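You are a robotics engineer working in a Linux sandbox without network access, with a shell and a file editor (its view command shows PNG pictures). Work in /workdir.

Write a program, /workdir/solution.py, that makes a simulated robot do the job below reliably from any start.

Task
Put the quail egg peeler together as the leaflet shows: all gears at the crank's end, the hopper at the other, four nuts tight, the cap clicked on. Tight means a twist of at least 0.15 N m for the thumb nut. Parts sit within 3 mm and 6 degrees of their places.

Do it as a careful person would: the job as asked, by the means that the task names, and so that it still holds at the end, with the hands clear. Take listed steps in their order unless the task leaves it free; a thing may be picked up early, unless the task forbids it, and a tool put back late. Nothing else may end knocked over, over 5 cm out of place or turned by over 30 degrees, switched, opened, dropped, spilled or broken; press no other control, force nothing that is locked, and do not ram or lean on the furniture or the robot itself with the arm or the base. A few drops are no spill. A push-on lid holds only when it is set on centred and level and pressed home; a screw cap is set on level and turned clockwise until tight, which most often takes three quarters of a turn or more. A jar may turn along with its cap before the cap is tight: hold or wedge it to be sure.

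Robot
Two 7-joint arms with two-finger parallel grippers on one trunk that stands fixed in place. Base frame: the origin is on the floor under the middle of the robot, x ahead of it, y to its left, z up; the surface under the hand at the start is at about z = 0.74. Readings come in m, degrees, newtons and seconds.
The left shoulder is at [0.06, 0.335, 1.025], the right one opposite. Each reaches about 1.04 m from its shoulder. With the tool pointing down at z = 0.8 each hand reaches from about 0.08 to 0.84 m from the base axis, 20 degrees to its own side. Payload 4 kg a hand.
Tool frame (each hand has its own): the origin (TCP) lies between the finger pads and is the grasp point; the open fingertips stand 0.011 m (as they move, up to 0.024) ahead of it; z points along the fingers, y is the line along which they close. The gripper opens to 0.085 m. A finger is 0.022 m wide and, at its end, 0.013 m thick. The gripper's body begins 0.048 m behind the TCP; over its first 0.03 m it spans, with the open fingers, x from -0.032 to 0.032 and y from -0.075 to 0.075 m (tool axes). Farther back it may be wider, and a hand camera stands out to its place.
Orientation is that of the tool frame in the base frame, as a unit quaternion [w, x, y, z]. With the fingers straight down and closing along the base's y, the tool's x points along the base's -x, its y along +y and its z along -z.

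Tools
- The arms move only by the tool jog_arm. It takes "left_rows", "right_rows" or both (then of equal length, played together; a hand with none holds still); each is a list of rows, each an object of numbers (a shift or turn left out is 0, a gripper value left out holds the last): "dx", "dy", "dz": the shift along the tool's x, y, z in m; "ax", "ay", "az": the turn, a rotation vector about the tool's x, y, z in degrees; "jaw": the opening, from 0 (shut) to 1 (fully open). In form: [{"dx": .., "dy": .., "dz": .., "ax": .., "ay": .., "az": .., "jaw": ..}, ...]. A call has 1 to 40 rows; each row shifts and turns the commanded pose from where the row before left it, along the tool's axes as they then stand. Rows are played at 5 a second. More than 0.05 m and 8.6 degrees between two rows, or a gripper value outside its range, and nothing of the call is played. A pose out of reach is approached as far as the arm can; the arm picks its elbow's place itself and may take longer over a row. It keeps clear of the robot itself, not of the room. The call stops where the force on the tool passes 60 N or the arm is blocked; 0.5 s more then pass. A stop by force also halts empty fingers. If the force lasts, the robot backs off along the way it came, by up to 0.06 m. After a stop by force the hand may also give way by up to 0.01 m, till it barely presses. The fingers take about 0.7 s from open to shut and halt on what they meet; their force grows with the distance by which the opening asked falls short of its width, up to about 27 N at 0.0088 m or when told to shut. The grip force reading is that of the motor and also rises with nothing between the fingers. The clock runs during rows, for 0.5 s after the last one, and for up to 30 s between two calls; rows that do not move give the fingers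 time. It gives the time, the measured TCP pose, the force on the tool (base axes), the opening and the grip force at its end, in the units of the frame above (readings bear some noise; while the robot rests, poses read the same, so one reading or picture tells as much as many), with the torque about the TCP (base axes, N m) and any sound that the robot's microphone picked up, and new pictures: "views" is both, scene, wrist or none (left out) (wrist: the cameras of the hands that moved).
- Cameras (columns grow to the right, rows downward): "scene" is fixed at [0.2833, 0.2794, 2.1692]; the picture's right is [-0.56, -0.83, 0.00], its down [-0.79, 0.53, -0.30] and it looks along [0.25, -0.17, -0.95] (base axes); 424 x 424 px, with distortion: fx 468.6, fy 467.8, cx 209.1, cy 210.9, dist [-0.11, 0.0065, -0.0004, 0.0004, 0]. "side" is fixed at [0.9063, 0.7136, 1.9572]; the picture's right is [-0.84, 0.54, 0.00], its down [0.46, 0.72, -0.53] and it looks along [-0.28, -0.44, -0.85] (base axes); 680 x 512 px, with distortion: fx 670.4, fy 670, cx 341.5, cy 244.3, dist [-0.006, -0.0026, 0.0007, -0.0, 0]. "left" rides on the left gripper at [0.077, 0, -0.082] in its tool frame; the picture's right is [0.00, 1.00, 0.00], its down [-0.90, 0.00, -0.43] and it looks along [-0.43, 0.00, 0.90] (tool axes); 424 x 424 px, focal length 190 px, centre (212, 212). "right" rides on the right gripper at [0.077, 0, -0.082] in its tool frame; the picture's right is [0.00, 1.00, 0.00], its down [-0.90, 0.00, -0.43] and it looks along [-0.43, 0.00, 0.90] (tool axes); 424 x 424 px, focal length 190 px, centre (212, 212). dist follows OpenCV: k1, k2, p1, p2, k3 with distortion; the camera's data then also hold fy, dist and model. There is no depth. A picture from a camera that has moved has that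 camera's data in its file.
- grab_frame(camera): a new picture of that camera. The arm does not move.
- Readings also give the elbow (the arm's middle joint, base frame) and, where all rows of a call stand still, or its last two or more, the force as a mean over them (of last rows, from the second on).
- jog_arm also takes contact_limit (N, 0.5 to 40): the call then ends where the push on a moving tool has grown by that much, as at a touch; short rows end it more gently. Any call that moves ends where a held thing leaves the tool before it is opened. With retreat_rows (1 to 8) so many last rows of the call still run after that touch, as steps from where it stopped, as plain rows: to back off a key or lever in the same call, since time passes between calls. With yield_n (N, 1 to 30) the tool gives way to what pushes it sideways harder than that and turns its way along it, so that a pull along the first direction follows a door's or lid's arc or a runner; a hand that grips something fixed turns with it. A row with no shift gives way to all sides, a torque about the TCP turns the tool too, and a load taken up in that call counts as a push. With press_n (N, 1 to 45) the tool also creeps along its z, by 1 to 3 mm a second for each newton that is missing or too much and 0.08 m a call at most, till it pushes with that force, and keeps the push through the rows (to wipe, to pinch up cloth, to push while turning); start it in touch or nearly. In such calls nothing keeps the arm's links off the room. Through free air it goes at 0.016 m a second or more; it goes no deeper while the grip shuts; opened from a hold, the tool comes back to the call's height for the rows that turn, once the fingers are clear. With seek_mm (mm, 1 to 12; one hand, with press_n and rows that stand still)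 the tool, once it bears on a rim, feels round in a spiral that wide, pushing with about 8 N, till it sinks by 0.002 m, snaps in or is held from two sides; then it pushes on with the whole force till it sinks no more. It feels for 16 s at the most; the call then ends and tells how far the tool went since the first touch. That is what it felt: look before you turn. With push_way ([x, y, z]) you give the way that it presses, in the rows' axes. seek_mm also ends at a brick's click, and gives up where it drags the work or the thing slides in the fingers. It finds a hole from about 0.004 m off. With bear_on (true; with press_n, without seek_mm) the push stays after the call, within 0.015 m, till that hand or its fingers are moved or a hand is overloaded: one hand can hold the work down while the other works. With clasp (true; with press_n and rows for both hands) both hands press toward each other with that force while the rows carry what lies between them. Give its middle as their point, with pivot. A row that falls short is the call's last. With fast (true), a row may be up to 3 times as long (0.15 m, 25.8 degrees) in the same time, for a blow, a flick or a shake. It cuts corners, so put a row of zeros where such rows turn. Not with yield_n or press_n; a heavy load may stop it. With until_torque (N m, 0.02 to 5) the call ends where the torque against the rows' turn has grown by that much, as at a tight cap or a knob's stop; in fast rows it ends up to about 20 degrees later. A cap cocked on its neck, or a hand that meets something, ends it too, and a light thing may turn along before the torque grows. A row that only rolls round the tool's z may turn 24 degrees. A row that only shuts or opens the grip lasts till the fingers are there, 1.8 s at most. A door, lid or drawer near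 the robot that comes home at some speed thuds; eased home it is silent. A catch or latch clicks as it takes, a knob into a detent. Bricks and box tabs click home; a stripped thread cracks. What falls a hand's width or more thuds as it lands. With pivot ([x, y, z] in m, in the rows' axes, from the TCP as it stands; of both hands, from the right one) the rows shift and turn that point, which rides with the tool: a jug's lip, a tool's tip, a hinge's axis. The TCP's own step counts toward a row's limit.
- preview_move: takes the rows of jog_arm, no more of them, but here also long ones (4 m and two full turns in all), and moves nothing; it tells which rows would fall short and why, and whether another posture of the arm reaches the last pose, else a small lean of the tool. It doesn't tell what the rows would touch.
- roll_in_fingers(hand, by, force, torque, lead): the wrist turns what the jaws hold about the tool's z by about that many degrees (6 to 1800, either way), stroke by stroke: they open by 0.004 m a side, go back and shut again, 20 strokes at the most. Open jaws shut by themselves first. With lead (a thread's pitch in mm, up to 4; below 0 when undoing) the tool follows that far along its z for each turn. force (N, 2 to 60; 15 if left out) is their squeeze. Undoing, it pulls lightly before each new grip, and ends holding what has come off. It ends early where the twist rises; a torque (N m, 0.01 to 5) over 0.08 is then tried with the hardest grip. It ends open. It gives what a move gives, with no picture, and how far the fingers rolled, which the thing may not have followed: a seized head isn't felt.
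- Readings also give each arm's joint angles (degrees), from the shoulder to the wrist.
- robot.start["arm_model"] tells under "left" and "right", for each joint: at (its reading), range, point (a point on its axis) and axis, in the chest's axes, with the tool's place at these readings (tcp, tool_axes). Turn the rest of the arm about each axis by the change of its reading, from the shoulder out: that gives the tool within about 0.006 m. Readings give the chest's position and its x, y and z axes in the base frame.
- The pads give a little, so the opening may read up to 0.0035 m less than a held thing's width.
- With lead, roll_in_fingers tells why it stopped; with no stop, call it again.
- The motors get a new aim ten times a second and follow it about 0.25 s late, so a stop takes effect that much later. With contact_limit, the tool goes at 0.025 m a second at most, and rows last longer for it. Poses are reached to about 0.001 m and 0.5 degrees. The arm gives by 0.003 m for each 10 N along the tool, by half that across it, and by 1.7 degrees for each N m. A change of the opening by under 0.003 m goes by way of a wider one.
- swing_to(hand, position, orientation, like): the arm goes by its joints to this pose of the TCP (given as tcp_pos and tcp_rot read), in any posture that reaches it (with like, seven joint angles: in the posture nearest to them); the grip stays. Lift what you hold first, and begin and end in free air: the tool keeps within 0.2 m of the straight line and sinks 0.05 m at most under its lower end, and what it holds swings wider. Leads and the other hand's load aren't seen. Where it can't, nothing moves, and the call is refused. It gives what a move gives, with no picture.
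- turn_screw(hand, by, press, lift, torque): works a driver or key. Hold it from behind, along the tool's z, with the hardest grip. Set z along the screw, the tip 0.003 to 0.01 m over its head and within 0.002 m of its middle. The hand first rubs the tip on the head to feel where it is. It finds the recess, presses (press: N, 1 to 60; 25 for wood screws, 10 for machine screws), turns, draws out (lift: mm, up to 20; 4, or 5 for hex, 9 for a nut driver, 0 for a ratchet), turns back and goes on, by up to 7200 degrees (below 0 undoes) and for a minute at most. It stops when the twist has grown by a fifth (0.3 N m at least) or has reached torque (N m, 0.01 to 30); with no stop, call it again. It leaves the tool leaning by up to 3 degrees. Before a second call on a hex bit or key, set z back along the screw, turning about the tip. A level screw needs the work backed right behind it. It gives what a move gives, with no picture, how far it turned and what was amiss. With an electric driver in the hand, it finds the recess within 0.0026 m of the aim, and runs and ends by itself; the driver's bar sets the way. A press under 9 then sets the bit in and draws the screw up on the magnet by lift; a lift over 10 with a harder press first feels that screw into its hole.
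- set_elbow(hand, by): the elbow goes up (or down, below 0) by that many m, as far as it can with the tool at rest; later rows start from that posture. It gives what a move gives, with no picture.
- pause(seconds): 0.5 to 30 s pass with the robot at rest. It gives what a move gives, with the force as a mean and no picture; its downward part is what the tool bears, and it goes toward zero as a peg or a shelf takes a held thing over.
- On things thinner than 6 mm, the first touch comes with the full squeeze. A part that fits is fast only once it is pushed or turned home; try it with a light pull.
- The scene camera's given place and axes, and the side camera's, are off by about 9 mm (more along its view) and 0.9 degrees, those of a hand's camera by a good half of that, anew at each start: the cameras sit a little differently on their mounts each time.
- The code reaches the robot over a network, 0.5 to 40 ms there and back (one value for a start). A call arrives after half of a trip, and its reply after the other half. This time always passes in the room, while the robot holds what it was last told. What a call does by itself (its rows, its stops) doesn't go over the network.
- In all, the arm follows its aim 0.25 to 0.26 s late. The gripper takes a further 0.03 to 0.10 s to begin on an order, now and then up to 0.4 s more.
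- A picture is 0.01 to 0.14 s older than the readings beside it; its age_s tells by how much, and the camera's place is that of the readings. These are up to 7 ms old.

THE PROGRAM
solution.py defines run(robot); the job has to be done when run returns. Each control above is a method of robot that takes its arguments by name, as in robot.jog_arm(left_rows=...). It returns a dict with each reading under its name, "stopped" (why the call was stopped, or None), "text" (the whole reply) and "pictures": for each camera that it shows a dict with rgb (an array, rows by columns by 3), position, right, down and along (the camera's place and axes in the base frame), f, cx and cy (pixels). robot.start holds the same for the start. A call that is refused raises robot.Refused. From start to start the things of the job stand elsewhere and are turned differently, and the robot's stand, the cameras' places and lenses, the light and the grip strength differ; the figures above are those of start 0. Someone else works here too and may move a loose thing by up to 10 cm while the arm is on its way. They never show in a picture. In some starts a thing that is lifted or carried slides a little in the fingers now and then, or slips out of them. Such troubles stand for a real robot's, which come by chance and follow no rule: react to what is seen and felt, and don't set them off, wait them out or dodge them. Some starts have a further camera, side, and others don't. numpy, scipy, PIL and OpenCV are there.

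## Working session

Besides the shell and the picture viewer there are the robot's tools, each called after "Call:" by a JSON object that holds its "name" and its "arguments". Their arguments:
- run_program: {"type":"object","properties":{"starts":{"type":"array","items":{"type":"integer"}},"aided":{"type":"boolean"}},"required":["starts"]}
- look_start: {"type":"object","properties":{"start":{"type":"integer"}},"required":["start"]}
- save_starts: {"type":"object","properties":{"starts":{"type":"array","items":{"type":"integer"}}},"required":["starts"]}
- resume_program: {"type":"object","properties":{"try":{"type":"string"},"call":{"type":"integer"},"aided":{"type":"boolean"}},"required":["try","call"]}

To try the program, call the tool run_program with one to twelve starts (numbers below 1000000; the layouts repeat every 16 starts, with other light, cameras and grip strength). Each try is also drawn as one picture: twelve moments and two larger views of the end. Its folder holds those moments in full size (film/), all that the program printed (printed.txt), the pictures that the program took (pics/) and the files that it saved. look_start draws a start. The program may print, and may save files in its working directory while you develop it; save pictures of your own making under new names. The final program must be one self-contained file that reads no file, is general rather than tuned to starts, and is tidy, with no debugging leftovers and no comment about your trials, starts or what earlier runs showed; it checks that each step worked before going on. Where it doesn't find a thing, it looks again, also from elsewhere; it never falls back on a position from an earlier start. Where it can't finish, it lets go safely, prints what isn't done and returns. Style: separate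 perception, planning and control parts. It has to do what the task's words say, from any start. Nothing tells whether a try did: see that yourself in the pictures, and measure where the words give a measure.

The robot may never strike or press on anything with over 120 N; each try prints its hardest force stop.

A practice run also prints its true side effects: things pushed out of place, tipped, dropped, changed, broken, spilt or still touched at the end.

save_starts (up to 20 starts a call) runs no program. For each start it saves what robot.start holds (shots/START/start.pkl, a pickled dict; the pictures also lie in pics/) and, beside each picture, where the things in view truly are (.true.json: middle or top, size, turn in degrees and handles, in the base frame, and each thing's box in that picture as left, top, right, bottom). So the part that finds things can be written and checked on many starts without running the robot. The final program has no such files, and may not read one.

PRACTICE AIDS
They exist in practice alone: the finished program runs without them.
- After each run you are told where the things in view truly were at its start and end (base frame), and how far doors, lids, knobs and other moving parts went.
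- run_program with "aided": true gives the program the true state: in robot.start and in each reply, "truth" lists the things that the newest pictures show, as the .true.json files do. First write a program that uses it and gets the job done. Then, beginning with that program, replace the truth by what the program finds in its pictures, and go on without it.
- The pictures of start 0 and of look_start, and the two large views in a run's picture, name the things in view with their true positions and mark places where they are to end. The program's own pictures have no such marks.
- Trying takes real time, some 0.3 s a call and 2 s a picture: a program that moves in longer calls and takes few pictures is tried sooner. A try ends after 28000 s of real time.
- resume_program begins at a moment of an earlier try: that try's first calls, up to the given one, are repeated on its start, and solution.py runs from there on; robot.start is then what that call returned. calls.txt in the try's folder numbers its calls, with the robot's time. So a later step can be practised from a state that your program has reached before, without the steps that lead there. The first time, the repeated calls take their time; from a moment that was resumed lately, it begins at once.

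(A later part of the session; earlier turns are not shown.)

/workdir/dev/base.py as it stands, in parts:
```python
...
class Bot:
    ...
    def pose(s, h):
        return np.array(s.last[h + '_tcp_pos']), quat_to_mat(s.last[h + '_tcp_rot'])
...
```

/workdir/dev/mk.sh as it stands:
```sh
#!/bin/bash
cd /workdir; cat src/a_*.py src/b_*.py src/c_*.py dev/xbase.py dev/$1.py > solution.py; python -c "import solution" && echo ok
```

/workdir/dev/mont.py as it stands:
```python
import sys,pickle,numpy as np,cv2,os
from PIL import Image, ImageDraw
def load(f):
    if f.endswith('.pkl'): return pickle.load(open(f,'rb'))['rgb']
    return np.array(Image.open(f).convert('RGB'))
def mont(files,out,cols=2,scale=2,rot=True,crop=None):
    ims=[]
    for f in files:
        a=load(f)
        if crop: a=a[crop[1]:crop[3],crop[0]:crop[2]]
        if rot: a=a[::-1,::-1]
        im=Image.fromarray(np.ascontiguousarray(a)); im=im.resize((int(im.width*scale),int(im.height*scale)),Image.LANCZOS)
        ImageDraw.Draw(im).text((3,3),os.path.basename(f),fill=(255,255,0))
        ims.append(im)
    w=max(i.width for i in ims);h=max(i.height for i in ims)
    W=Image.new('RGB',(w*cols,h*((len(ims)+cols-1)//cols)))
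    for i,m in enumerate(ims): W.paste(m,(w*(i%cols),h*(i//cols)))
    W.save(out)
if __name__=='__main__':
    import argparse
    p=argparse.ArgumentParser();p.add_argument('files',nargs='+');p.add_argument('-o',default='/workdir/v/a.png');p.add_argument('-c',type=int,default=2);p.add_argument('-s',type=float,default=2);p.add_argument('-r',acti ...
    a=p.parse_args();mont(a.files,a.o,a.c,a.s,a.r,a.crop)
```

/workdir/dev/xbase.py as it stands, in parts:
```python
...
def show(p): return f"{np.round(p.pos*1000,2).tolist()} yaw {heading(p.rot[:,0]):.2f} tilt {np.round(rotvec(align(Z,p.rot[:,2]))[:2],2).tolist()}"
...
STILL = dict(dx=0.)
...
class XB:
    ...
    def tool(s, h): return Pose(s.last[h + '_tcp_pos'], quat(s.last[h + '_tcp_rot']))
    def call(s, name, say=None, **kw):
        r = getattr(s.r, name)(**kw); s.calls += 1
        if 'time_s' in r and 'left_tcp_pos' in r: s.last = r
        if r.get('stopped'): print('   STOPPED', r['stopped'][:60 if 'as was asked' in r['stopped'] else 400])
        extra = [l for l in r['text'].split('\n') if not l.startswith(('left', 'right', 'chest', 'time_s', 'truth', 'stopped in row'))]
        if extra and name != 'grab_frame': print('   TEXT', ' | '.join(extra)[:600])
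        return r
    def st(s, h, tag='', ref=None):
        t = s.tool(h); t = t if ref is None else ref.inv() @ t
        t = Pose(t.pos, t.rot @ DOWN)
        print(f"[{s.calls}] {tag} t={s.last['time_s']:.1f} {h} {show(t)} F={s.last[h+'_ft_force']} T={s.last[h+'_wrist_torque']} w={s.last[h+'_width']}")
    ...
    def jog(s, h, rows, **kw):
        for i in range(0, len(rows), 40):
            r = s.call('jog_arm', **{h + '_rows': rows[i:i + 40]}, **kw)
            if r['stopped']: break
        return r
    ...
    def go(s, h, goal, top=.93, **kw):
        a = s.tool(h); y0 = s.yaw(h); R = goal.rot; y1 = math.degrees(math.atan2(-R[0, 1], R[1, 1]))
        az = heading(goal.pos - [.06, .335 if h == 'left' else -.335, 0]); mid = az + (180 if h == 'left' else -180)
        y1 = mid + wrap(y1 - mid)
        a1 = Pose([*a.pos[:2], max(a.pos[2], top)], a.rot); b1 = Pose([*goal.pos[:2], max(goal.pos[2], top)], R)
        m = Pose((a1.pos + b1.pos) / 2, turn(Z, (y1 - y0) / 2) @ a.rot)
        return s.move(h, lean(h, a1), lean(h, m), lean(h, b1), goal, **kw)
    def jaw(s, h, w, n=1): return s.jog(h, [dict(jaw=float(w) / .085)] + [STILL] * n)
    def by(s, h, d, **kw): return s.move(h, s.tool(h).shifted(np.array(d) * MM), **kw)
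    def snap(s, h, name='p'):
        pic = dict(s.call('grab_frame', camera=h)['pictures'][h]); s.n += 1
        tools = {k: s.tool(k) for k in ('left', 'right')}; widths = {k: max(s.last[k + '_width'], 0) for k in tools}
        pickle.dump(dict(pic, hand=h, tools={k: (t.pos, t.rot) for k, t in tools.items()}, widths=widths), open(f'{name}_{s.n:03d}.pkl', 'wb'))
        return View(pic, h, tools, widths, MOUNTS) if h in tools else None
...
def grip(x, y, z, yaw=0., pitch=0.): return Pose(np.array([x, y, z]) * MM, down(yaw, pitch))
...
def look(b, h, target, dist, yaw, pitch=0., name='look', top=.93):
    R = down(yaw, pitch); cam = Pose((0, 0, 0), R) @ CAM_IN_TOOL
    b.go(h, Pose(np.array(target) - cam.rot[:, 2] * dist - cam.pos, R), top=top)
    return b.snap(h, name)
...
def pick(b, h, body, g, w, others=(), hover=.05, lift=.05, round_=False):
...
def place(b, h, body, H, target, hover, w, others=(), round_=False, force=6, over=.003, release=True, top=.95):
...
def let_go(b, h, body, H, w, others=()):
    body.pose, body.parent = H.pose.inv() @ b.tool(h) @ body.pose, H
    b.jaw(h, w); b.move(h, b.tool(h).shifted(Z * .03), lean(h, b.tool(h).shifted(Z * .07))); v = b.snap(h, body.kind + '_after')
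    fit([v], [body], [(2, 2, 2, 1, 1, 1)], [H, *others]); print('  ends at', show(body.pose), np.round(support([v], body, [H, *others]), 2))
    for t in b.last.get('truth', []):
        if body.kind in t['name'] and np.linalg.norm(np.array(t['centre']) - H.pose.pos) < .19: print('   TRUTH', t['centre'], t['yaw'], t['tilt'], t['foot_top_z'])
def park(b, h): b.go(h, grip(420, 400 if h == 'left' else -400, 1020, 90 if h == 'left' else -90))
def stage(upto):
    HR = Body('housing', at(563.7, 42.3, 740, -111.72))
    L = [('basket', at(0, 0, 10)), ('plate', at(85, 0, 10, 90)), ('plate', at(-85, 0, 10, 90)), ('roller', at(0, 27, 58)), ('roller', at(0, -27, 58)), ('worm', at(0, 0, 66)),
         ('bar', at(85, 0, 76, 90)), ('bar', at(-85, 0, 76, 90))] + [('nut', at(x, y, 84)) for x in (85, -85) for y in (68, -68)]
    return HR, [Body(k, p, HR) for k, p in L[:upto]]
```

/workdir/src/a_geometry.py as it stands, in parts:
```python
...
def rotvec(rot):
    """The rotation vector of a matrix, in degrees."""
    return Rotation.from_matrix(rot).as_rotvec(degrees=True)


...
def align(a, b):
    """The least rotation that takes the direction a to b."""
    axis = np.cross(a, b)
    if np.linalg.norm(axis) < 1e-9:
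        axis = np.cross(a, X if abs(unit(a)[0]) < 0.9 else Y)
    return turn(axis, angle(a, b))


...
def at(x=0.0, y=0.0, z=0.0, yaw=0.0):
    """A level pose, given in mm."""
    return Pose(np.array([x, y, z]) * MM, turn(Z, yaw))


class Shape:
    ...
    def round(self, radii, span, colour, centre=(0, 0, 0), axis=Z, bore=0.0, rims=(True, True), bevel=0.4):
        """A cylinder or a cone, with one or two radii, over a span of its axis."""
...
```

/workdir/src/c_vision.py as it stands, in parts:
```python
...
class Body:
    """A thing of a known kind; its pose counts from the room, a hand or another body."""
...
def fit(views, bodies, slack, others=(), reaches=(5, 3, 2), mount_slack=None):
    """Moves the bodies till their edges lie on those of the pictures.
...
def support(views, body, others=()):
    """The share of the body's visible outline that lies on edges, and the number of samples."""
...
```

View /workdir/v/a.png

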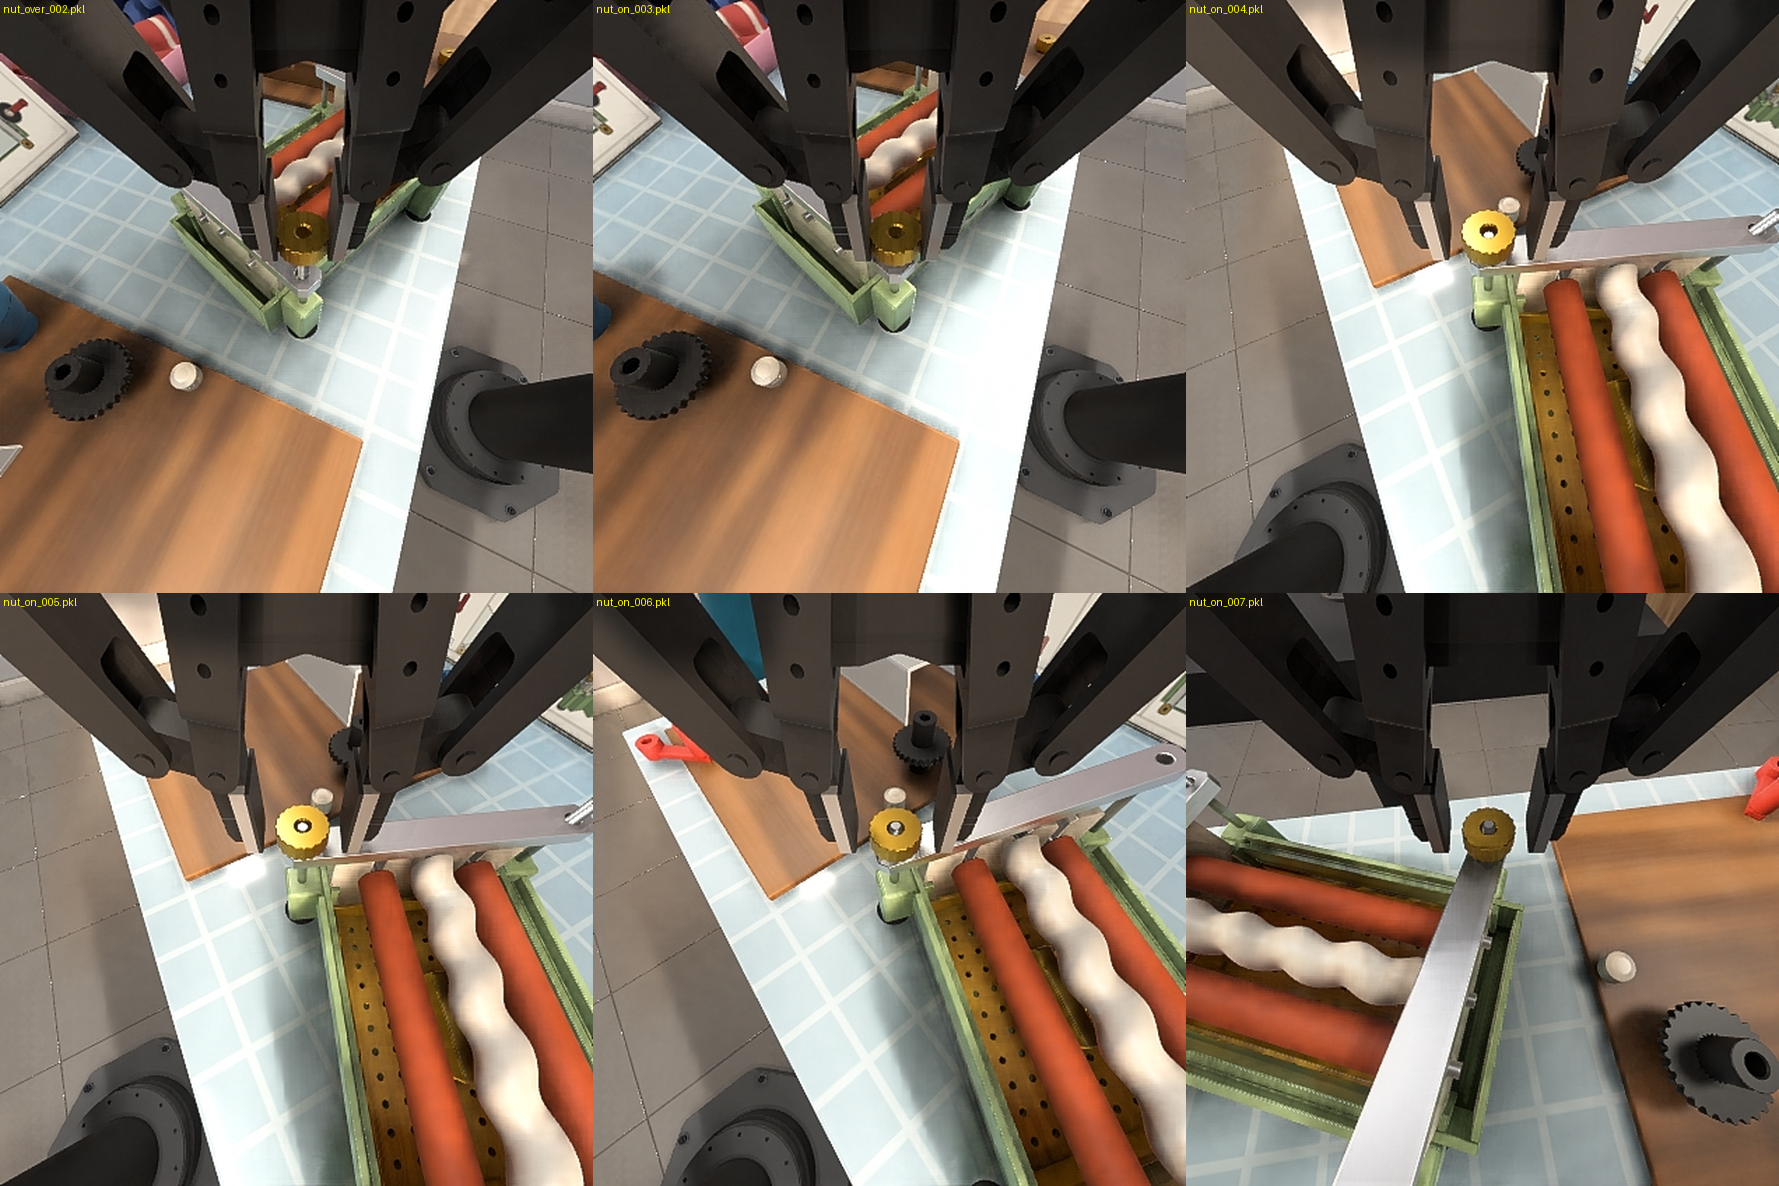

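```bash
cd /workdir && cat >> dev/xbase.py <<'E'
def spin(deg, step=24.):
    n = max(1, math.ceil(abs(deg) / step)); return [dict(az=deg / n)] * n
def stroke(b, h, HR, stud, z, sweep, squeeze, **kw):
    """open, go back to the start of the range, shut, turn"""
    j7 = b.last[h + '_joint angles'][6]; sgn = -1 if h == 'right' else 1
    back = -(150 - j7) if h == 'right' else -(150 + j7)
    t = b.tool(h); goal = HR.pose @ stud @ at(0, 0, z + 27); e = t.rot.T @ (goal.pos - t.pos); tilt = t.rot.T @ rotvec(align(t.rot[:, 2], -Z))
    rows = [dict(jaw=.033 / .085), dict(dx=float(e[0]), dy=float(e[1]), dz=float(e[2]), ax=float(tilt[0]), ay=float(tilt[1]))] + spin(back) + [STILL, dict(jaw=(.0232 - squeeze) / .085)] + spin(sweep)
    t0 = time.time(); r = b.jog(h, rows, **kw); b.st(h, f'stroke {back:.0f} {time.time() - t0:.1f}s g={b.last[h + "_grip_force"]} {b.last[h + "_joint angles"]}', HR.pose)
    return r
def nutz(b, h, HR, stud, z):
    v = b.snap(h, 'nut_on'); N = Body('nut', stud @ at(0, 0, z), HR); fit([v], [N], [(.3, .3, 3, .01, .01, .01)], [HR])
    print('  nut', show(N.pose), np.round(support([v], N), 2), [(t['name'], t['foot_top_z'], t['yaw'], t['tilt']) for t in b.last['truth'] if t['centre'][2] > .818])
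E
cat > dev/x5.py <<'E'

def run(robot):
    b = XB(robot); h = 'right'; HR, done = stage(8)
    stud = at(-85, -68); z = 90
    b.jog(h, spin(120)); b.st(h, 'first', HR.pose); z -= 1 / 3
    for i in range(3):
        stroke(b, h, HR, stud, z - .4, 300, .004); z -= 300 / 360
    nutz(b, h, HR, stud, z)
    for i in range(2):
        stroke(b, h, HR, stud, z - .4, 300, .004, fast=True); z -= 300 / 360
    b.jaw(h, .033); nutz(b, h, HR, stud, z); b.by(h, (0, 0, 50))
    for p, stud, n in ((at(495.6, -286.9, 748), at(85, 68), 6), (at(451, -402, 740), at(85, -68), 12)):
        N = Body('nut', p)
        pick(b, h, N, grip(0, 0, 27, -90), .04, round_=True)
        place(b, h, N, HR, stud @ at(0, 0, 98, 111.7 + 90 * (stud.pos[1] > 0)), .008, .03, done, release=False, over=.011, force=4, top=.93)
        z = 90; b.jog(h, spin(45))
        for i in range(n):
            r = stroke(b, h, HR, stud, max(z - .4, 84), 280, .004, until_torque=.12); z -= 280 / 360
            if r['stopped']: break
        nutz(b, h, HR, stud, z)
        if n > 6:
            for i in range(2):
                b.jog(h, [dict(jaw=0.)] + spin(40, 3), until_torque=.22); b.st(h, 'tight', HR.pose); b.call('pause', seconds=1); b.st(h, 'rest', HR.pose)
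                b.jog(h, [dict(jaw=.033 / .085)] + spin(-30)); nutz(b, h, HR, stud, z)
        b.jaw(h, .033); b.by(h, (0, 0, 50))
    stud = at(85, 68); b.go(h, HR.pose @ stud @ grip(0, 0, 112, 70), top=.9)
    for i in range(2):
        b.jog(h, [dict(jaw=0.)] + spin(60, 3), until_torque=.22); b.st(h, 'tight', HR.pose); b.call('pause', seconds=1); b.st(h, 'rest', HR.pose)
        b.jog(h, [dict(jaw=.033 / .085)] + spin(-30)); nutz(b, h, HR, stud, 85)
    b.by(h, (0, 0, 50)); park(b, h)
E
dev/mk.sh x5
```

```text
ok
```

Call:
{"name": "resume_program", "arguments": {"try": "010_start0", "call": 126, "aided": true}}

```text
start 0: the program ran to its end; ended at 472 s after 71 calls; force stops 0; side effects: none; picture: runs/011_start0/film.png
truly, at the start (base frame, m): peeler housing middle [0.623, 0.045, 0.806], turned -112.0 degrees; shell basket middle [0.583, 0.376, 0.765], turned -90.0 degrees; bearing plate middle [0.778, -0.189, 0.781], turned -89.0 degrees; clamp bar middle [0.542, -0.256, 0.76], turned -89.0 degrees; bearing plate middle [0.781, -0.313, 0.781], turned -89.0 degrees; clamp bar middle [0.586, -0.255, 0.76], turned -89.0 degrees; rubber roller middle [0.632, -0.257, 0.766], turned -89.0 degrees; rubber roller middle [0.678, -0.256, 0.766], turned -89.0 degrees; feed worm middle [0.724, -0.255, 0.766], turned -89.0 degrees; peeler hood middle [0.725, 0.376, 0.782], turned -90.0 degrees; egg hopper middle [0.74, 0.245, 0.771], turned -90.0 degrees; crown gear middle [0.64, 0.245, 0.772], turned -90.0 degrees; crank middle [0.462, 0.405, 0.767], turned -45.0 degrees; thumb nut middle [0.454, -0.09, 0.747], turned 12.0 degrees; thumb nut middle [0.474, -0.246, 0.755], turned -160.0 degrees; thumb nut middle [0.495, -0.287,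 0.755], turned -89.0 degrees
truly, at the end (base frame, m): peeler housing middle [0.558, 0.028, 0.806], turned -112.0 degrees; shell basket middle [0.563, 0.042, 0.767], turned -112.0 degrees; bearing plate middle [0.595, 0.121, 0.783], turned -22.0 degrees; clamp bar middle [0.532, -0.037, 0.82], turned -22.0 degrees; bearing plate middle [0.532, -0.036, 0.783], turned -22.0 degrees; clamp bar middle [0.596, 0.122, 0.82], turned -22.0 degrees; rubber roller middle [0.588, 0.029, 0.798], turned -112.0 degrees; rubber roller middle [0.537, 0.05, 0.798], turned -112.0 degrees; feed worm middle [0.562, 0.039, 0.806], turned -112.0 degrees; peeler hood middle [0.725, 0.376, 0.782], turned -90.0 degrees; egg hopper middle [0.74, 0.245, 0.771], turned -90.0 degrees; crown gear middle [0.64, 0.245, 0.772], turned -90.0 degrees; crank middle [0.462, 0.405, 0.767], turned -45.0 degrees; thumb nut middle [0.454, -0.09, 0.747], turned 12.0 degrees; thumb nut middle [0.532, 0.146, 0.833], turned 53.0 degrees; thumb nut middle [0.595, -0.062, 0.832], turned -71.0 degrees
[-0.09, 0.03] F=[-0.7, 1.5, 1.3] T=[-0.01, 0.0, 0.08] w=0.0233
  nut [85.04, -68.11, 84.43] yaw -0.00 tilt [0.0, 0.0] [ 0.79 28.8 ] [('clamp bar', [0.816, 0.825], -22.0, 1), ('clamp bar', [0.816, 0.824], -22.0, 0), ('thumb nut', [0.825, 0.839], 48.0, 0), ('thumb nut', [0.824, 0.838], -157.0, 0)]
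   STOPPED stopped in row 6 (right hand): the torque grew by the amount asked; the commanded pose is now the measured one
[51] tight t=436.5 right [85.28, -68.57, 110.78] yaw -168.41 tilt [0.01, -0.01] F=[0.4, 1.2, 0.4] T=[0.0, -0.02, 0.06] w=0.0233
[52] rest t=438.0 right [85.28, -68.57, 110.78] yaw -168.32 tilt [0.01, -0.01] F=[0.4, 0.3, 0.2] T=[-0.09, -0.13, 0.12] w=0.0233
  nut [85.07, -68.06, 84.02] yaw -0.00 tilt [0.0, 0.0] [ 0.9 40.6] [('clamp bar', [0.816, 0.825], -22.0, 1), ('clamp bar', [0.816, 0.824], -22.0, 0), ('thumb nut', [0.825, 0.839], 48.0, 0), ('thumb nut', [0.824, 0.838], -167.0, 0)]
   STOPPED stopped in row 3 (right hand): the torque grew by the amount asked; the commanded pose is now the measured one
[55] tight t=440.7 right [85.17, -68.83, 111.28] yaw -139.79 tilt [0.12, -0.04] F=[-0.4, 0.1, 0.5] T=[-0.01, 0.02, 0.09] w=0.0239
[56] rest t=442.2 right [85.17, -68.83, 111.28] yaw -139.79 tilt [0.12, -0.04] F=[-0.8, -1.2, 1.0] T=[0.04, 0.08, 0.01] w=0.0239
  nut [84.84, -67.91, 84.08] yaw 0.00 tilt [0.0, -0.0] [ 0.92 40.6 ] [('clamp bar', [0.816, 0.825], -22.0, 1), ('clamp bar', [0.816, 0.824], -22.0, 0), ('thumb nut', [0.825, 0.839], 48.0, 0), ('thumb nut', [0.824, 0.838], -167.0, 0)]
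[62] tight t=456.6 right [85.41, 67.53, 111.51] yaw 10.37 tilt [0.17, 0.03] F=[-2.1, -3.2, -0.2] T=[-0.05, -0.04, 0.03] w=0.024
[63] rest t=458.1 right [85.38, 67.62, 111.51] yaw 10.37 tilt [0.17, 0.03] F=[-3.1, -2.4, 0.3] T=[-0.05, -0.01, 0.02] w=0.024
  nut [84.96, 67.95, 84.56] yaw -0.00 tilt [-0.0, 0.0] [ 0.92 40.2 ] [('clamp bar', [0.816, 0.825], -22.0, 0), ('clamp bar', [0.816, 0.824], -22.0, 0), ('thumb nut', [0.826, 0.84], 53.0, 0), ('thumb nut', [0.825, 0.839], -12.0, 0)]
[66] tight t=464.6 right [85.49, 67.34, 110.71] yaw -19.67 tilt [-0.31, -0.02] F=[-3.4, -1.1, 0.9] T=[-0.06, 0.01, 0.03] w=0.0235
[67] rest t=466.1 right [85.49, 67.34, 110.71] yaw -19.67 tilt [-0.23, -0.1] F=[-3.4, -1.6, 1.6] T=[-0.06, -0.01, 0.03] w=0.0235
  nut [85.0, 68.02, 84.79] yaw 0.00 tilt [0.0, 0.0] [ 0.91 40.6 ] [('clamp bar', [0.816, 0.825], -22.0, 0), ('clamp bar', [0.816, 0.824], -22.0, 0), ('thumb nut', [0.825, 0.839], -71.0, 0), ('thumb nut', [0.824, 0.838], -167.0, 0)]
```

```bash
cd /workdir; head -52 runs/011_start0/printed.txt | sed "s/('clamp bar'/(B/g; s/('thumb nut'/(N/g" | cut -c1-260
```

```text
[1] first t=194.0 right [-84.57, -68.46, 117.5] yaw -75.39 tilt [0.0, 0.0] F=[-2.5, -2.8, -1.8] T=[0.12, 0.08, -0.02] w=0.023
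[2] stroke -186 20.8s g=9.2 [61.7, 66.6, 57.9, 44.0, -51.2, 87.0, -146.1] t=204.9 right [-85.94, -68.25, 115.6] yaw 171.05 tilt [-0.09, 0.07] F=[0.5, 0.1, -0.6] T=[0.0, -0.05, -0.02] w=0.023
[3] stroke -296 18.6s g=9.0 [63.8, 69.5, 69.1, 44.5, -61.1, 90.8, -147.2] t=216.4 right [-85.67, -68.14, 116.6] yaw 167.41 tilt [-0.09, 0.07] F=[0.5, 0.7, 0.7] T=[0.08, 0.0, 0.0] w=0.023
[4] stroke -297 18.2s g=9.4 [64.5, 70.8, 72.9, 44.7, -64.3, 92.3, -149.8] t=228.1 right [-84.5, -68.64, 114.7] yaw 164.08 tilt [0.09, -0.24] F=[-1.7, 1.7, -0.2] T=[0.08, 0.05, 0.04] w=0.023
  nut [-84.99, -67.96, 87.93] yaw 0.00 tilt [-0.0, 0.0] [ 0.91 27.8 ] [(B, [0.816, 0.827], -22.0, 11), (B, [0.816, 0.824], -22.0, 0), (N, [0.827, 0.841], -91.0, 0)]
[6] stroke -300 16.3s g=8.3 [63.8, 69.2, 67.7, 45.0, -59.8, 89.9, -150.8] t=239.4 right [-85.15, -68.36, 113.9] yaw 163.82 tilt [0.16, 0.01] F=[-4.8, -0.6, 0.2] T=[-0.02, 0.08, 0.02] w=0.023
[7] stroke -301 20.4s g=8.3 [63.6, 69.2, 67.3, 44.8, -59.8, 90.0, -150.0] t=251.1 right [-85.05, -68.33, 112.8] yaw 164.70 tilt [-0.09, 0.08] F=[-3.1, -0.9, -0.7] T=[-0.03, 0.03, 0.0] w=0.023
  nut [-84.95, -67.95, 85.93] yaw 0.00 tilt [0.0, 0.0] [ 0.9 40.6] [(B, [0.816, 0.827], -22.0, 10), (B, [0.816, 0.824], -22.0, 0), (N, [0.826, 0.84], 53.0, 0)]
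 seen nut [495.88, -286.9, 747.99] yaw 0.00 tilt [-0.0, 0.0] [ 0.93 40.6 ]
[15] shut t=264.9 right [-0.38, 0.0, 27.61] yaw -90.16 tilt [0.32, -0.16] F=[-0.2, 1.2, 0.6] T=[0.01, 0.02, 0.03] w=0.0228
 in hand [0.18, -1.04, -0.08] yaw 0.00 tilt [0.11, 0.01] [ 0.91 28.8 ] housing [564.18, 42.69, 739.83] yaw -111.70 tilt [0.01, 0.0] [  0.87 339.  ]
   err [-0.07  0.24 -0.11] [ 0.13 -0.12 -0.01]
   STOPPED stopped in row 2 (right hand): the force on the tool changed
[20] down t=273.4 right [85.78, 66.99, 117.88] yaw 111.71 tilt [0.26, -0.03] F=[0.4, 0.4, 1.0] T=[0.03, 0.0, 0.02] w=0.0228
  part at [85.24, 68.01, 90.81] yaw -158.30 tilt [0.16, -0.08]
[22] stroke -25 19.3s g=9.8 [56.2, 66.9, 77.3, 68.8, -63.8, 87.3, -110.6] t=281.4 right [85.07, 67.68, 114.58] yaw 171.71 tilt [0.11, -0.24] F=[-1.9, -0.2, -0.6] T=[-0.01, 0.01, 0.04] w=0.0235
[23] stroke -261 19.4s g=8.9 [54.6, 62.6, 68.6, 68.8, -56.5, 82.1, -132.7] t=291.1 right [84.9, 67.83, 116.38] yaw 152.41 tilt [0.17, -0.02] F=[-5.5, -1.8, -0.2] T=[-0.02, 0.02, -0.03] w=0.0227
[24] stroke -283 18.7s g=9.9 [54.0, 61.6, 66.4, 69.0, -54.9, 80.8, -130.5] t=301.7 right [85.52, 67.64, 115.08] yaw 155.03 tilt [0.01, 0.15] F=[-4.9, -2.1, -0.4] T=[-0.06, 0.1, -0.02] w=0.0227
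[25] stroke -280 17.2s g=10.0 [51.9, 59.0, 59.3, 68.3, -49.0, 77.7, -132.9] t=312.5 right [85.2, 67.62, 114.48] yaw 155.75 tilt [-0.16, -0.17] F=[-3.6, -2.0, -0.1] T=[-0.02, 0.09, 0.01] w=0.0227
[26] stroke -283 18.8s g=9.3 [51.7, 58.6, 58.5, 68.8, -48.6, 76.8, -129.7] t=323.5 right [84.78, 67.88, 113.78] yaw 158.99 tilt [-0.08, 0.23] F=[-5.6, -1.7, -0.5] T=[0.0, 0.12, 0.02] w=0.0227
[27] stroke -280 21.9s g=8.9 [52.7, 60.1, 61.8, 68.7, -51.1, 78.5, -128.8] t=334.8 right [85.39, 67.7, 112.08] yaw 158.73 tilt [-0.08, -0.09] F=[-4.6, -2.2, -0.5] T=[0.01, 0.12, 0.04] w=0.0227
  nut [85.07, 68.11, 85.43] yaw 0.00 tilt [0.0, 0.0] [ 0.92 27.8 ] [(B, [0.815, 0.829], -22.0, 6), (B, [0.816, 0.824], -22.0, 0), (N, [0.825, 0.839], 48.0, 0)]
   MISS 2.5 0.0 [51.9, 56.7, 62.7, 64.3, -48.2, 83.9, -131.2]
 seen nut [451.6, -402.25, 740.02] yaw -0.00 tilt [-0.0, -0.0] [ 0.92 40.6 ]
[35] shut t=348.5 right [0.5, 0.55, 27.68] yaw -90.16 tilt [0.0, 0.16] F=[-0.5, -0.4, 0.0] T=[0.01, 0.03, 0.01] w=0.024
 in hand [0.29, -0.57, 0.07] yaw 0.00 tilt [0.03, 0.01] [ 0.9 29.6] housing [564.24, 42.22, 740.12] yaw -111.81 tilt [0.01, 0.01] [  0.86 288.6 ]
   err [ 0.27 -0.04  0.25] [ 0.08 -0.23  0.21]
   STOPPED stopped in row 2 (right hand): the force on the tool changed
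[40] down t=356.6 right [84.26, -68.44, 123.98] yaw 21.49 tilt [0.03, -0.27] F=[-0.8, -0.3, -0.3] T=[-0.02, 0.03, 0.03] w=0.024
  part at [84.8, -67.95, 97.06] yaw 111.49 tilt [0.01, -0.25]
[42] stroke -116 15.8s g=9.2 [73.9, 56.2, 71.0, 89.0, -54.6, 75.0, -115.1] t=365.1 right [86.43, -68.76, 117.08] yaw 172.33 tilt [-0.15, -0.03] F=[-2.5, -2.2, 0.1] T=[-0.05, 0.13, 0.03] w=0.0229
[43] stroke -265 20.8s g=7.8 [73.9, 56.5, 70.7, 88.9, -54.6, 74.6, -130.1] t=374.5 right [85.06, -68.55, 113.78] yaw 157.46 tilt [0.17, -0.17] F=[-2.0, -1.4, 0.3] T=[0.01, 0.06, 0.0] w=0.0229
[44] stroke -280 20.4s g=9.3 [72.2, 53.6, 65.7, 88.8, -50.8, 71.5, -132.3] t=384.1 right [85.46, -68.49, 115.38] yaw 157.72 tilt [-0.07, 0.07] F=[-3.6, -2.4, 0.3] T=[-0.09, 0.1, 0.01] w=0.0229
[45] stroke -282 22.8s g=9.3 [74.2, 57.9, 72.8, 88.6, -56.2, 76.4, -126.6] t=394.2 right [84.67, -68.38, 114.18] yaw 159.97 tilt [-0.15, -0.18] F=[-3.0, -1.4, 0.2] T=[0.03, 0.09, -0.01] w=0.0229
[46] stroke -277 18.9s g=8.2 [72.3, 53.6, 65.6, 89.2, -50.9, 71.0, -133.2] t=403.9 right [85.82, -68.57, 113.68] yaw 156.59 tilt [0.09, 0.07] F=[-3.6, -2.5, 0.3] T=[0.04, 0.07, 0.07] w=0.0229
[47] stroke -283 24.7s g=9.6 [72.7, 55.1, 67.6, 88.6, -52.6, 72.8, -128.9] t=414.0 right [84.42, -68.05, 112.08] yaw 159.97 tilt [-0.15, -0.18] F=[-4.2, -1.6, 0.3] T=[-0.01, 0.11, 0.03] w=0.0229
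[48] stroke -279 23.6s g=8.9 [74.1, 57.7, 72.3, 88.9, -56.2, 75.9, -127.5] t=424.2 right [85.26, -68.25, 112.48] yaw 158.99 tilt [-0.15, -0.01] F=[-4.9, -1.2, -0.1] T=[0.0, 0.14, 0.04] w=0.0229
   STOPPED stopped in row 27 (right hand): the torque grew by the amount asked; the commanded pose is now the measured one
[49] stroke -278 23.1s g=9.0 [59.5, 43.2, 37.2, 88.6, -29.4, 58.2, -103.8] t=434.2 right [85.19, -68.61, 110.68] yaw -158.02 tilt [-0.09, 0.03] F=[-0.7, 1.5, 1.3] T=[-0.01, 0.0, 0.08] w=0.0233
  nut [85.04, -68.11, 84.43] yaw -0.00 tilt [0.0, 0.0] [ 0.79 28.8 ] [(B, [0.816, 0.825], -22.0, 1), (B, [0.816, 0.824], -22.0, 0), (N, [0.825, 0.839], 48.0, 0), (N, [0.824, 0.838], -157.0, 0)]
   STOPPED stopped in row 6 (right hand): the torque grew by the amount asked; the commanded pose is now the measured one
[51] tight t=436.5 right [85.28, -68.57, 110.78] yaw -168.41 tilt [0.01, -0.01] F=[0.4, 1.2, 0.4] T=[0.0, -0.02, 0.06] w=0.0233
[52] rest t=438.0 right [85.28, -68.57, 110.78] yaw -168.32 tilt [0.01, -0.01] F=[0.4, 0.3, 0.2] T=[-0.09, -0.13, 0.12] w=0.0233
  nut [85.07, -68.06, 84.02] yaw -0.00 tilt [0.0, 0.0] [ 0.9 40.6] [(B, [0.816, 0.825], -22.0, 1), (B, [0.816, 0.824], -22.0, 0), (N, [0.825, 0.839], 48.0, 0), (N, [0.824, 0.838], -167.0, 0)]
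   STOPPED stopped in row 3 (right hand): the torque grew by the amount asked; the commanded pose is now the measured one
[55] tight t=440.7 right [85.17, -68.83, 111.28] yaw -139.79 tilt [0.12, -0.04] F=[-0.4, 0.1, 0.5] T=[-0.01, 0.02, 0.09] w=0.0239
[56] rest t=442.2 right [85.17, -68.83, 111.28] yaw -139.79 tilt [0.12, -0.04] F=[-0.8, -1.2, 1.0] T=[0.04, 0.08, 0.01] w=0.0239
  nut [84.84, -67.91, 84.08] yaw 0.00 tilt [0.0, -0.0] [ 0.92 40.6 ] [(B, [0.816, 0.825], -22.0, 1), (B, [0.816, 0.824], -22.0, 0), (N, [0.825, 0.839], 48.0, 0), (N, [0.824, 0.838], -167.0, 0)]
[62] tight t=456.6 right [85.41, 67.53, 111.51] yaw 10.37 tilt [0.17, 0.03] F=[-2.1, -3.2, -0.2] T=[-0.05, -0.04, 0.03] w=0.024
[63] rest t=458.1 right [85.38, 67.62, 111.51] yaw 10.37 tilt [0.17, 0.03] F=[-3.1, -2.4, 0.3] T=[-0.05, -0.01, 0.02] w=0.024
  nut [84.96, 67.95, 84.56] yaw -0.00 tilt [-0.0, 0.0] [ 0.92 40.2 ] [(B, [0.816, 0.825], -22.0, 0), (B, [0.816, 0.824], -22.0, 0), (N, [0.826, 0.84], 53.0, 0), (N, [0.825, 0.839], -12.0, 0)]
[66] tight t=464.6 right [85.49, 67.34, 110.71] yaw -19.67 tilt [-0.31, -0.02] F=[-3.4, -1.1, 0.9] T=[-0.06, 0.01, 0.03] w=0.0235
```

```bash
cd /workdir && cat > dev/x6.py <<'E'

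def curve(b, h, HR, n, step):
    out = []
    for i in range(n):
        r = b.jog(h, [dict(az=step)] + [STILL] * 2); out.append(b.last[h + '_wrist_torque'][2])
    print('   curve', out)
def run(robot):
    b = XB(robot); h = 'right'; HR, done = stage(8)
    for stud, yaw in ((at(85, 68), 80), (at(85, -68), 80)):
        b.go(h, HR.pose @ stud @ grip(0, 0, 111.3, yaw), top=.9, jaw=.033); nutz(b, h, HR, stud, 84)
        b.jog(h, [dict(jaw=0.)] + spin(330 if stud.pos[1] > 0 else 30, 10), until_torque=.1); b.st(h, 'snug', HR.pose); nutz(b, h, HR, stud, 84)
        curve(b, h, HR, 10, 3.); nutz(b, h, HR, stud, 84)
        b.jog(h, [dict(jaw=.033 / .085)]); b.by(h, (0, 0, 50))
    park(b, h)
    h = 'left'; HL = Body('housing', at(562.4, 43.1, 740, -111.62))
    for d in done: d.parent = HL
    O = Body('hood', at(724, 377.3, 748, -90))
    pick(b, h, O, grip(-40, 0, 76, 90), .07, lift=.08); place(b, h, O, HL, at(0, 0, 48), .045, .06, done, top=.95); done.append(O)
    P = Body('hopper', at(739.2, 246.3, 748))
    pick(b, h, P, grip(0, 0, 54, 0), .08, round_=True); place(b, h, P, HL, at(-40, 0, 100.5, 120), .025, .07, done, top=.95); done.append(P)
    G = Body('gear', at(639.2, 246.3, 748))
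    pick(b, h, G, grip(0, 0, 56, 0), .04, round_=True); place(b, h, G, HL, at(124, 0, 60, 180), .08, .03, done, top=.97); done.append(G)
    C = Body('crank', at(443.1, 423.3, 748, -44.8))
    pick(b, h, C, grip(0, 0, 27, 180), .04); place(b, h, C, HL, at(124, 0, 108), .032, .032, done, top=.95); done.append(C)
    K = Body('cap', at(589.2, 221.3, 748))
    pick(b, h, K, grip(0, 0, 27, 0), .035, round_=True); place(b, h, K, HL, at(124, 0, 122, 180), .018, .03, done, top=.95, release=False, over=.002)
    for i in range(7):
        b.by(h, (0, 0, -1.5)); b.st(h, 'press', HL.pose)
    b.snap(h, 'cap_on'); let_go(b, h, K, HL, .03, done)
    look(b, h, HL.pose([.09, 0, .1]), .17, 60, 40)
E
dev/mk.sh x6
```

```text
ok
```

Call:
{"name": "resume_program", "arguments": {"try": "011_start0", "call": 197, "aided": true}}

```text
start 0: the program ran to its end; ended at 645 s after 112 calls; force stops 0; side effects: ep cap is still touched; picture: runs/012_start0/film.png
truly, at the start (base frame, m): peeler housing middle [0.623, 0.045, 0.806], turned -112.0 degrees; shell basket middle [0.583, 0.376, 0.765], turned -90.0 degrees; bearing plate middle [0.778, -0.189, 0.781], turned -89.0 degrees; clamp bar middle [0.542, -0.256, 0.76], turned -89.0 degrees; bearing plate middle [0.781, -0.313, 0.781], turned -89.0 degrees; clamp bar middle [0.586, -0.255, 0.76], turned -89.0 degrees; rubber roller middle [0.632, -0.257, 0.766], turned -89.0 degrees; rubber roller middle [0.678, -0.256, 0.766], turned -89.0 degrees; feed worm middle [0.724, -0.255, 0.766], turned -89.0 degrees; peeler hood middle [0.725, 0.376, 0.782], turned -90.0 degrees; egg hopper middle [0.74, 0.245, 0.771], turned -90.0 degrees; crown gear middle [0.64, 0.245, 0.772], turned -90.0 degrees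; crank middle [0.462, 0.405, 0.767], turned -45.0 degrees; thumb nut middle [0.454, -0.09, 0.747], turned 12.0 degrees; thumb nut middle [0.474, -0.246, 0.755], turned -160.0 degrees; thumb nut middle [0.495, -0.287, 0.755], turned -89.0 degrees
truly, at the end (base frame, m): peeler housing middle [0.558, 0.028, 0.806], turned -112.0 degrees; shell basket middle [0.563, 0.042, 0.767], turned -112.0 degrees; bearing plate middle [0.595, 0.121, 0.783], turned -22.0 degrees; clamp bar middle [0.532, -0.037, 0.82], turned -22.0 degrees; bearing plate middle [0.532, -0.036, 0.783], turned -22.0 degrees; clamp bar middle [0.596, 0.122, 0.82], turned -22.0 degrees; rubber roller middle [0.588, 0.029, 0.798], turned -112.0 degrees; rubber roller middle [0.537, 0.05, 0.798], turned -112.0 degrees; feed worm middle [0.562, 0.039, 0.806], turned -112.0 degrees; peeler hood middle [0.557, 0.046, 0.814], turned -114.0 degrees; egg hopper middle [0.578, 0.081, 0.855], turned -82.0 degrees; crown gear middle [0.518, -0.073, 0.824], turned -21.0 degrees; crank middle [0.508, -0.097, 0.867], turned -112.0 degrees; thumb nut middle [0.454, -0.09, 0.747], turned 12.0 degrees; thumb nut middle [0.532, 0.146, 0.833], turned 53.0 degrees; thumb nut middle [0.595, -0.062, 0.831], turned 54.0 degrees
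3, 75.7]
 seen crank [443.29, 423.48, 748.01] yaw -45.09 tilt [-0.0, -0.0] [ 0.92 88.4 ]
[81] shut t=604.5 left [0.49, 0.24, 27.19] yaw -179.94 tilt [0.19, -0.17] F=[-1.0, 0.0, 0.6] T=[-0.01, 0.01, 0.03] w=0.0206
 in hand [0.14, -0.78, 0.28] yaw -0.41 tilt [0.03, 0.2] [ 0.85 67.4 ] housing [562.78, 43.48, 739.95] yaw -111.71 tilt [0.01, -0.01] [  0.84 167.2 ]
   err [ 0.05 -0.1  -0.16] [ 0.22 -0.06  0.15]
   MISS 3.3 0.3 [41.8, 49.0, 1.7, 62.6, -1.5, 68.5, 70.9]
[86] down t=613.4 left [123.77, 1.53, 134.98] yaw -179.32 tilt [-0.07, -0.11] F=[0.5, -0.4, 3.5] T=[0.01, -0.02, 0.01] w=0.0206
  part at [123.97, 0.72, 108.26] yaw 0.26 tilt [-0.04, 0.09]
  ends at [125.09, 0.27, 109.9] yaw -0.23 tilt [0.19, 1.38] [ 0.85 87.4 ]
   MISS 3.0 0.3 [3.6, 45.5, -13.7, 82.8, 12.0, 53.2, 159.5]
 seen cap [589.07, 221.52, 748.01] yaw 0.00 tilt [-0.0, -0.0] [ 0.93 37.4 ]
[94] shut t=623.5 left [-0.77, -0.12, 26.09] yaw -0.00 tilt [0.23, -0.11] F=[-0.2, -0.2, 0.2] T=[-0.01, 0.01, 0.04] w=0.0177
 in hand [2.23, 0.1, 0.5] yaw 0.00 tilt [-0.0, -0.0] [ 0.73 21.6 ] housing [562.47, 43.5, 739.88] yaw -111.58 tilt [0.02, -0.01] [  0.85 202.6 ]
   err [0.09 0.39 0.63] [-0.32 -0.34 -0.23]
   STOPPED stopped in row 2 (left hand): the force on the tool changed 
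[99] down t=631.6 left [125.9, 1.04, 149.97] yaw -179.77 tilt [-0.04, -0.27] F=[0.7, -0.6, 0.8] T=[0.06, 0.02, 0.01] w=0.0177
  part at [123.79, 0.92, 123.46] yaw -179.77 tilt [-0.04, -0.27]
[100] press t=632.7 left [125.88, 0.82, 149.87] yaw -179.77 tilt [0.18, -0.15] F=[0.8, -0.1, 3.2] T=[0.01, -0.01, -0.03] w=0.0177
[101] press t=633.8 left [126.03, 0.99, 149.87] yaw -179.77 tilt [0.12, -0.24] F=[-0.8, 0.3, 4.6] T=[0.04, 0.03, -0.03] w=0.0177
[102] press t=634.9 left [125.97, 0.86, 149.77] yaw -179.77 tilt [0.31, -0.37] F=[0.0, -0.4, 6.9] T=[0.0, 0.01, 0.03] w=0.0177
[103] press t=636.0 left [126.06, 0.89, 149.67] yaw -179.77 tilt [0.31, -0.37] F=[0.8, 0.2, 7.8] T=[0.06, 0.01, 0.02] w=0.0177
   TEXT heard: snap
[104] press t=637.1 left [126.21, 1.06, 149.07] yaw -179.77 tilt [0.28, -0.21] F=[-0.6, 1.5, 10.6] T=[0.06, -0.01, 0.0] w=0.0177
[105] press t=638.2 left [126.21, 1.06, 148.97] yaw -179.86 tilt [0.44, -0.18] F=[-0.8, 0.8, 11.3] T=[0.09, 0.0, -0.02] w=0.0177
[106] press t=639.3 left [126.21, 1.06, 148.97] yaw -179.86 tilt [0.44, -0.18] F=[-0.9, 2.1, 13.8] T=[0.07, 0.02, -0.02] w=0.0177
   MISS 9.8 0.5 [41.1, 45.8, -0.3, 55.2, 0.1, 79.1, 70.0]
  ends at [124.21, 0.49, 122.33] yaw -179.86 tilt [0.54, -0.13] [ 0.93 28.4 ]
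```

```bash
cd /workdir; head -48 runs/012_start0/printed.txt | sed "s/('clamp bar'/(B/g; s/('thumb nut'/(N/g" | cut -c1-200; cd runs/012_start0; python ../../dev/mont.py hood_over*.pkl hood_after*.pkl hopper_over*.pkl gear_over*.pkl crank_over*.pkl cap_over*.pkl cap_on*.pkl cap_after*.pkl look*.pkl -r -s 1.4 -c 3
```

```text
  nut [84.76, 68.07, 85.85] yaw -0.00 tilt [0.0, -0.0] [ 0.91 40.2 ] [(B, [0.816, 0.825], -22.0, 0), (B, [0.816, 0.824], -22.0, 0), (N, [0.826, 0.84], 53.0, 0), (N, [0.825, 0.839], -68.0, 0)]
   STOPPED stopped in row 23 (right hand): the torque grew by the amount asked; the commanded pose is now the measured one
[3] snug t=484.4 right [85.11, 67.92, 111.7] yaw -129.46 tilt [0.11, -0.02] F=[0.5, 1.4, -0.3] T=[-0.03, 0.03, -0.04] w=0.0227
  nut [84.79, 68.16, 84.52] yaw -0.00 tilt [-0.0, -0.0] [ 0.86 26.8 ] [(B, [0.816, 0.824], -22.0, 0), (B, [0.816, 0.824], -22.0, 0), (N, [0.826, 0.84], 53.0, 0), (N, [0.824, 0.838], 83.0, 0)]
   curve [0.07, 0.04, 0.05, 0.03, 0.1, 0.05, 0.05, 0.04, 0.05, 0.08]
  nut [84.9, 68.22, 84.94] yaw -0.00 tilt [-0.0, 0.0] [ 0.93 26.8 ] [(B, [0.816, 0.824], -22.0, 0), (B, [0.816, 0.824], -22.0, 0), (N, [0.826, 0.84], 53.0, 0), (N, [0.824, 0.838], 54.0, 0)]
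  nut [85.05, -67.99, 84.77] yaw 0.00 tilt [-0.0, 0.0] [ 0.89 40.2 ] [(B, [0.816, 0.824], -22.0, 0), (B, [0.816, 0.824], -22.0, 0), (N, [0.826, 0.84], 53.0, 0), (N, [0.824, 0.838], 54.0, 0)]
   STOPPED stopped in row 3 (right hand): the torque grew by the amount asked; the commanded pose is now the measured one
[20] snug t=506.7 right [85.49, -68.42, 111.4] yaw 79.67 tilt [-0.16, 0.44] F=[0.2, 0.2, -0.4] T=[0.06, -0.1, -0.02] w=0.0236
  nut [84.99, -68.01, 84.46] yaw -0.00 tilt [-0.0, 0.0] [ 0.9 29.8] [(B, [0.816, 0.824], -22.0, 0), (B, [0.816, 0.824], -22.0, 0), (N, [0.826, 0.84], 53.0, 0), (N, [0.824, 0.838], 54.0, 0)]
   curve [0.22, 0.16, 0.16, 0.11, 0.09, 0.07, -0.08, -0.03, 0.19, 0.35]
  nut [85.0, -68.0, 84.31] yaw 0.00 tilt [0.0, 0.0] [ 0.89 28.2 ] [(B, [0.816, 0.824], -22.0, 0), (B, [0.816, 0.824], -22.0, 0), (N, [0.826, 0.84], 53.0, 0), (N, [0.824, 0.838], 54.0, 0)]
   MISS 2.6 0.4 [-64.4, 44.9, -98.6, 99.7, 44.4, 89.0, 51.9]
 seen hood [723.99, 377.27, 748.03] yaw -89.96 tilt [-0.0, 0.0] [  0.92 164.6 ]
[40] shut t=537.9 left [-40.33, -0.77, 76.08] yaw 90.19 tilt [0.12, -0.34] F=[1.0, 0.2, 2.2] T=[-0.1, 0.06, 0.12] w=0.046
   MISS 340.3 46.8 [14.1, 72.6, 104.2, 41.7, -88.8, 111.9, -175.2]
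 in hand [-1.31, 0.79, -0.61] yaw -0.04 tilt [0.03, 0.17] [  0.81 145.6 ] housing [561.42, 45.84, 739.98] yaw -112.72 tilt [-0.0, -0.0] [ 0.88 26.  ]
   err [-0.64  0.22 -0.53] [-0.04  0.06 -0.2 ]
[46] down t=549.2 left [-39.31, -2.06, 120.82] yaw 89.88 tilt [-0.23, -0.04] F=[-1.0, -0.1, -2.1] T=[0.02, 0.04, 0.03] w=0.046
  part at [-0.56, -1.65, 44.24] yaw -0.16 tilt [-0.2, 0.13]
  ends at [-0.41, -5.55, 38.71] yaw -0.85 tilt [-3.63, 0.86] [  0.75 168.  ]
   TRUTH [0.557, 0.046, 0.814] -114.0 8 [0.772, 0.856]
 seen hopper [739.22, 246.54, 748.05] yaw -0.00 tilt [0.0, 0.0] [ 0.93 62.  ]
[55] shut t=567.0 left [0.38, -0.04, 55.15] yaw 0.00 tilt [0.11, -0.0] F=[0.2, 0.1, 0.0] T=[0.01, 0.02, 0.03] w=0.0578
 in hand [-0.42, 0.44, -0.68] yaw -0.00 tilt [-0.03, -0.0] [ 0.82 77.  ] housing [562.17, 43.71, 740.05] yaw -111.43 tilt [-0.0, -0.01] [  0.77 211.8 ]
   err [-0.03  0.56  0.53] [-0.09  0.11 -0.26]
[60] down t=574.5 left [-39.73, 0.8, 151.95] yaw 120.15 tilt [-0.32, 0.1] F=[-0.3, -0.4, -0.3] T=[0.0, 0.0, 0.05] w=0.0578
  part at [-39.99, -0.09, 97.27] yaw 120.15 tilt [-0.3, 0.08]
  ends at [-40.0, -0.85, 93.9] yaw 120.15 tilt [-0.65, 0.06] [ 0.69 53.  ]
   TRUTH [0.578, 0.081, 0.855] -82.0 8 [0.826, 0.884]
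   MISS 2.6 0.2 [3.5, 47.7, -9.0, 71.0, 7.4, 62.0, 166.9]
 seen gear [639.13, 246.46, 747.93] yaw -0.00 tilt [-0.0, 0.0] [ 0.69 81.2 ]
[68] shut t=583.5 left [0.67, 0.04, 56.97] yaw -0.11 tilt [-0.23, -0.0] F=[1.0, -1.1, 1.7] T=[-0.04, 0.01, 0.01] w=0.0202
 in hand [0.98, 0.44, -0.62] yaw -0.00 tilt [-0.05, -0.16] [ 0.8 47.8] housing [562.83, 43.11, 739.98] yaw -111.65 tilt [0.01, -0.01] [  0.84 264.2 ]
   err [ 0.13 -0.48  0.07] [-0.3  -0.24 -0.05]
   MISS 3.3 0.3 [42.4, 49.9, 2.8, 64.4, -2.8, 65.6, 72.3]
[73] down t=593.9 left [124.67, 0.85, 116.85] yaw 179.95 tilt [0.15, -0.4] F=[-0.5, 0.0, 3.2] T=[0.04, 0.05, -0.01] w=0.0202
  part at [124.08, 0.57, 60.22] yaw 179.96 tilt [0.2, -0.24]
   MISS 2.6 0.0 [42.1, 46.3, 2.3, 58.7, -2.2, 74.7, 71.7]
  ends at [123.33, 0.25, 59.61] yaw 179.96 tilt [0.48, -0.04] [ 0.78 74.2 ]
   TRUTH [0.518, -0.073, 0.824] -21.0 0 [0.8, 0.848]
   MISS 3.1 0.2 [1.4, 30.3, 21.1, 115.3, -17.6, 37.3, 75.7]
 seen crank [443.29, 423.48, 748.01] yaw -45.09 tilt [-0.0, -0.0] [ 0.92 88.4 ]
[81] shut t=604.5 left [0.49, 0.24, 27.19] yaw -179.94 tilt [0.19, -0.17] F=[-1.0, 0.0, 0.6] T=[-0.01, 0.01, 0.03] w=0.0206
 in hand [0.14, -0.78, 0.28] yaw -0.41 tilt [0.03, 0.2] [ 0.85 67.4 ] housing [562.78, 43.48, 739.95] yaw -111.71 tilt [0.01, -0.01] [  0.84 167.2 ]
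   err [ 0.05 -0.1  -0.16] [ 0.22 -0.06  0.15]
   MISS 3.3 0.3 [41.8, 49.0, 1.7, 62.6, -1.5, 68.5, 70.9]
[86] down t=613.4 left [123.77, 1.53, 134.98] yaw -179.32 tilt [-0.07, -0.11] F=[0.5, -0.4, 3.5] T=[0.01, -0.02, 0.01] w=0.0206
```

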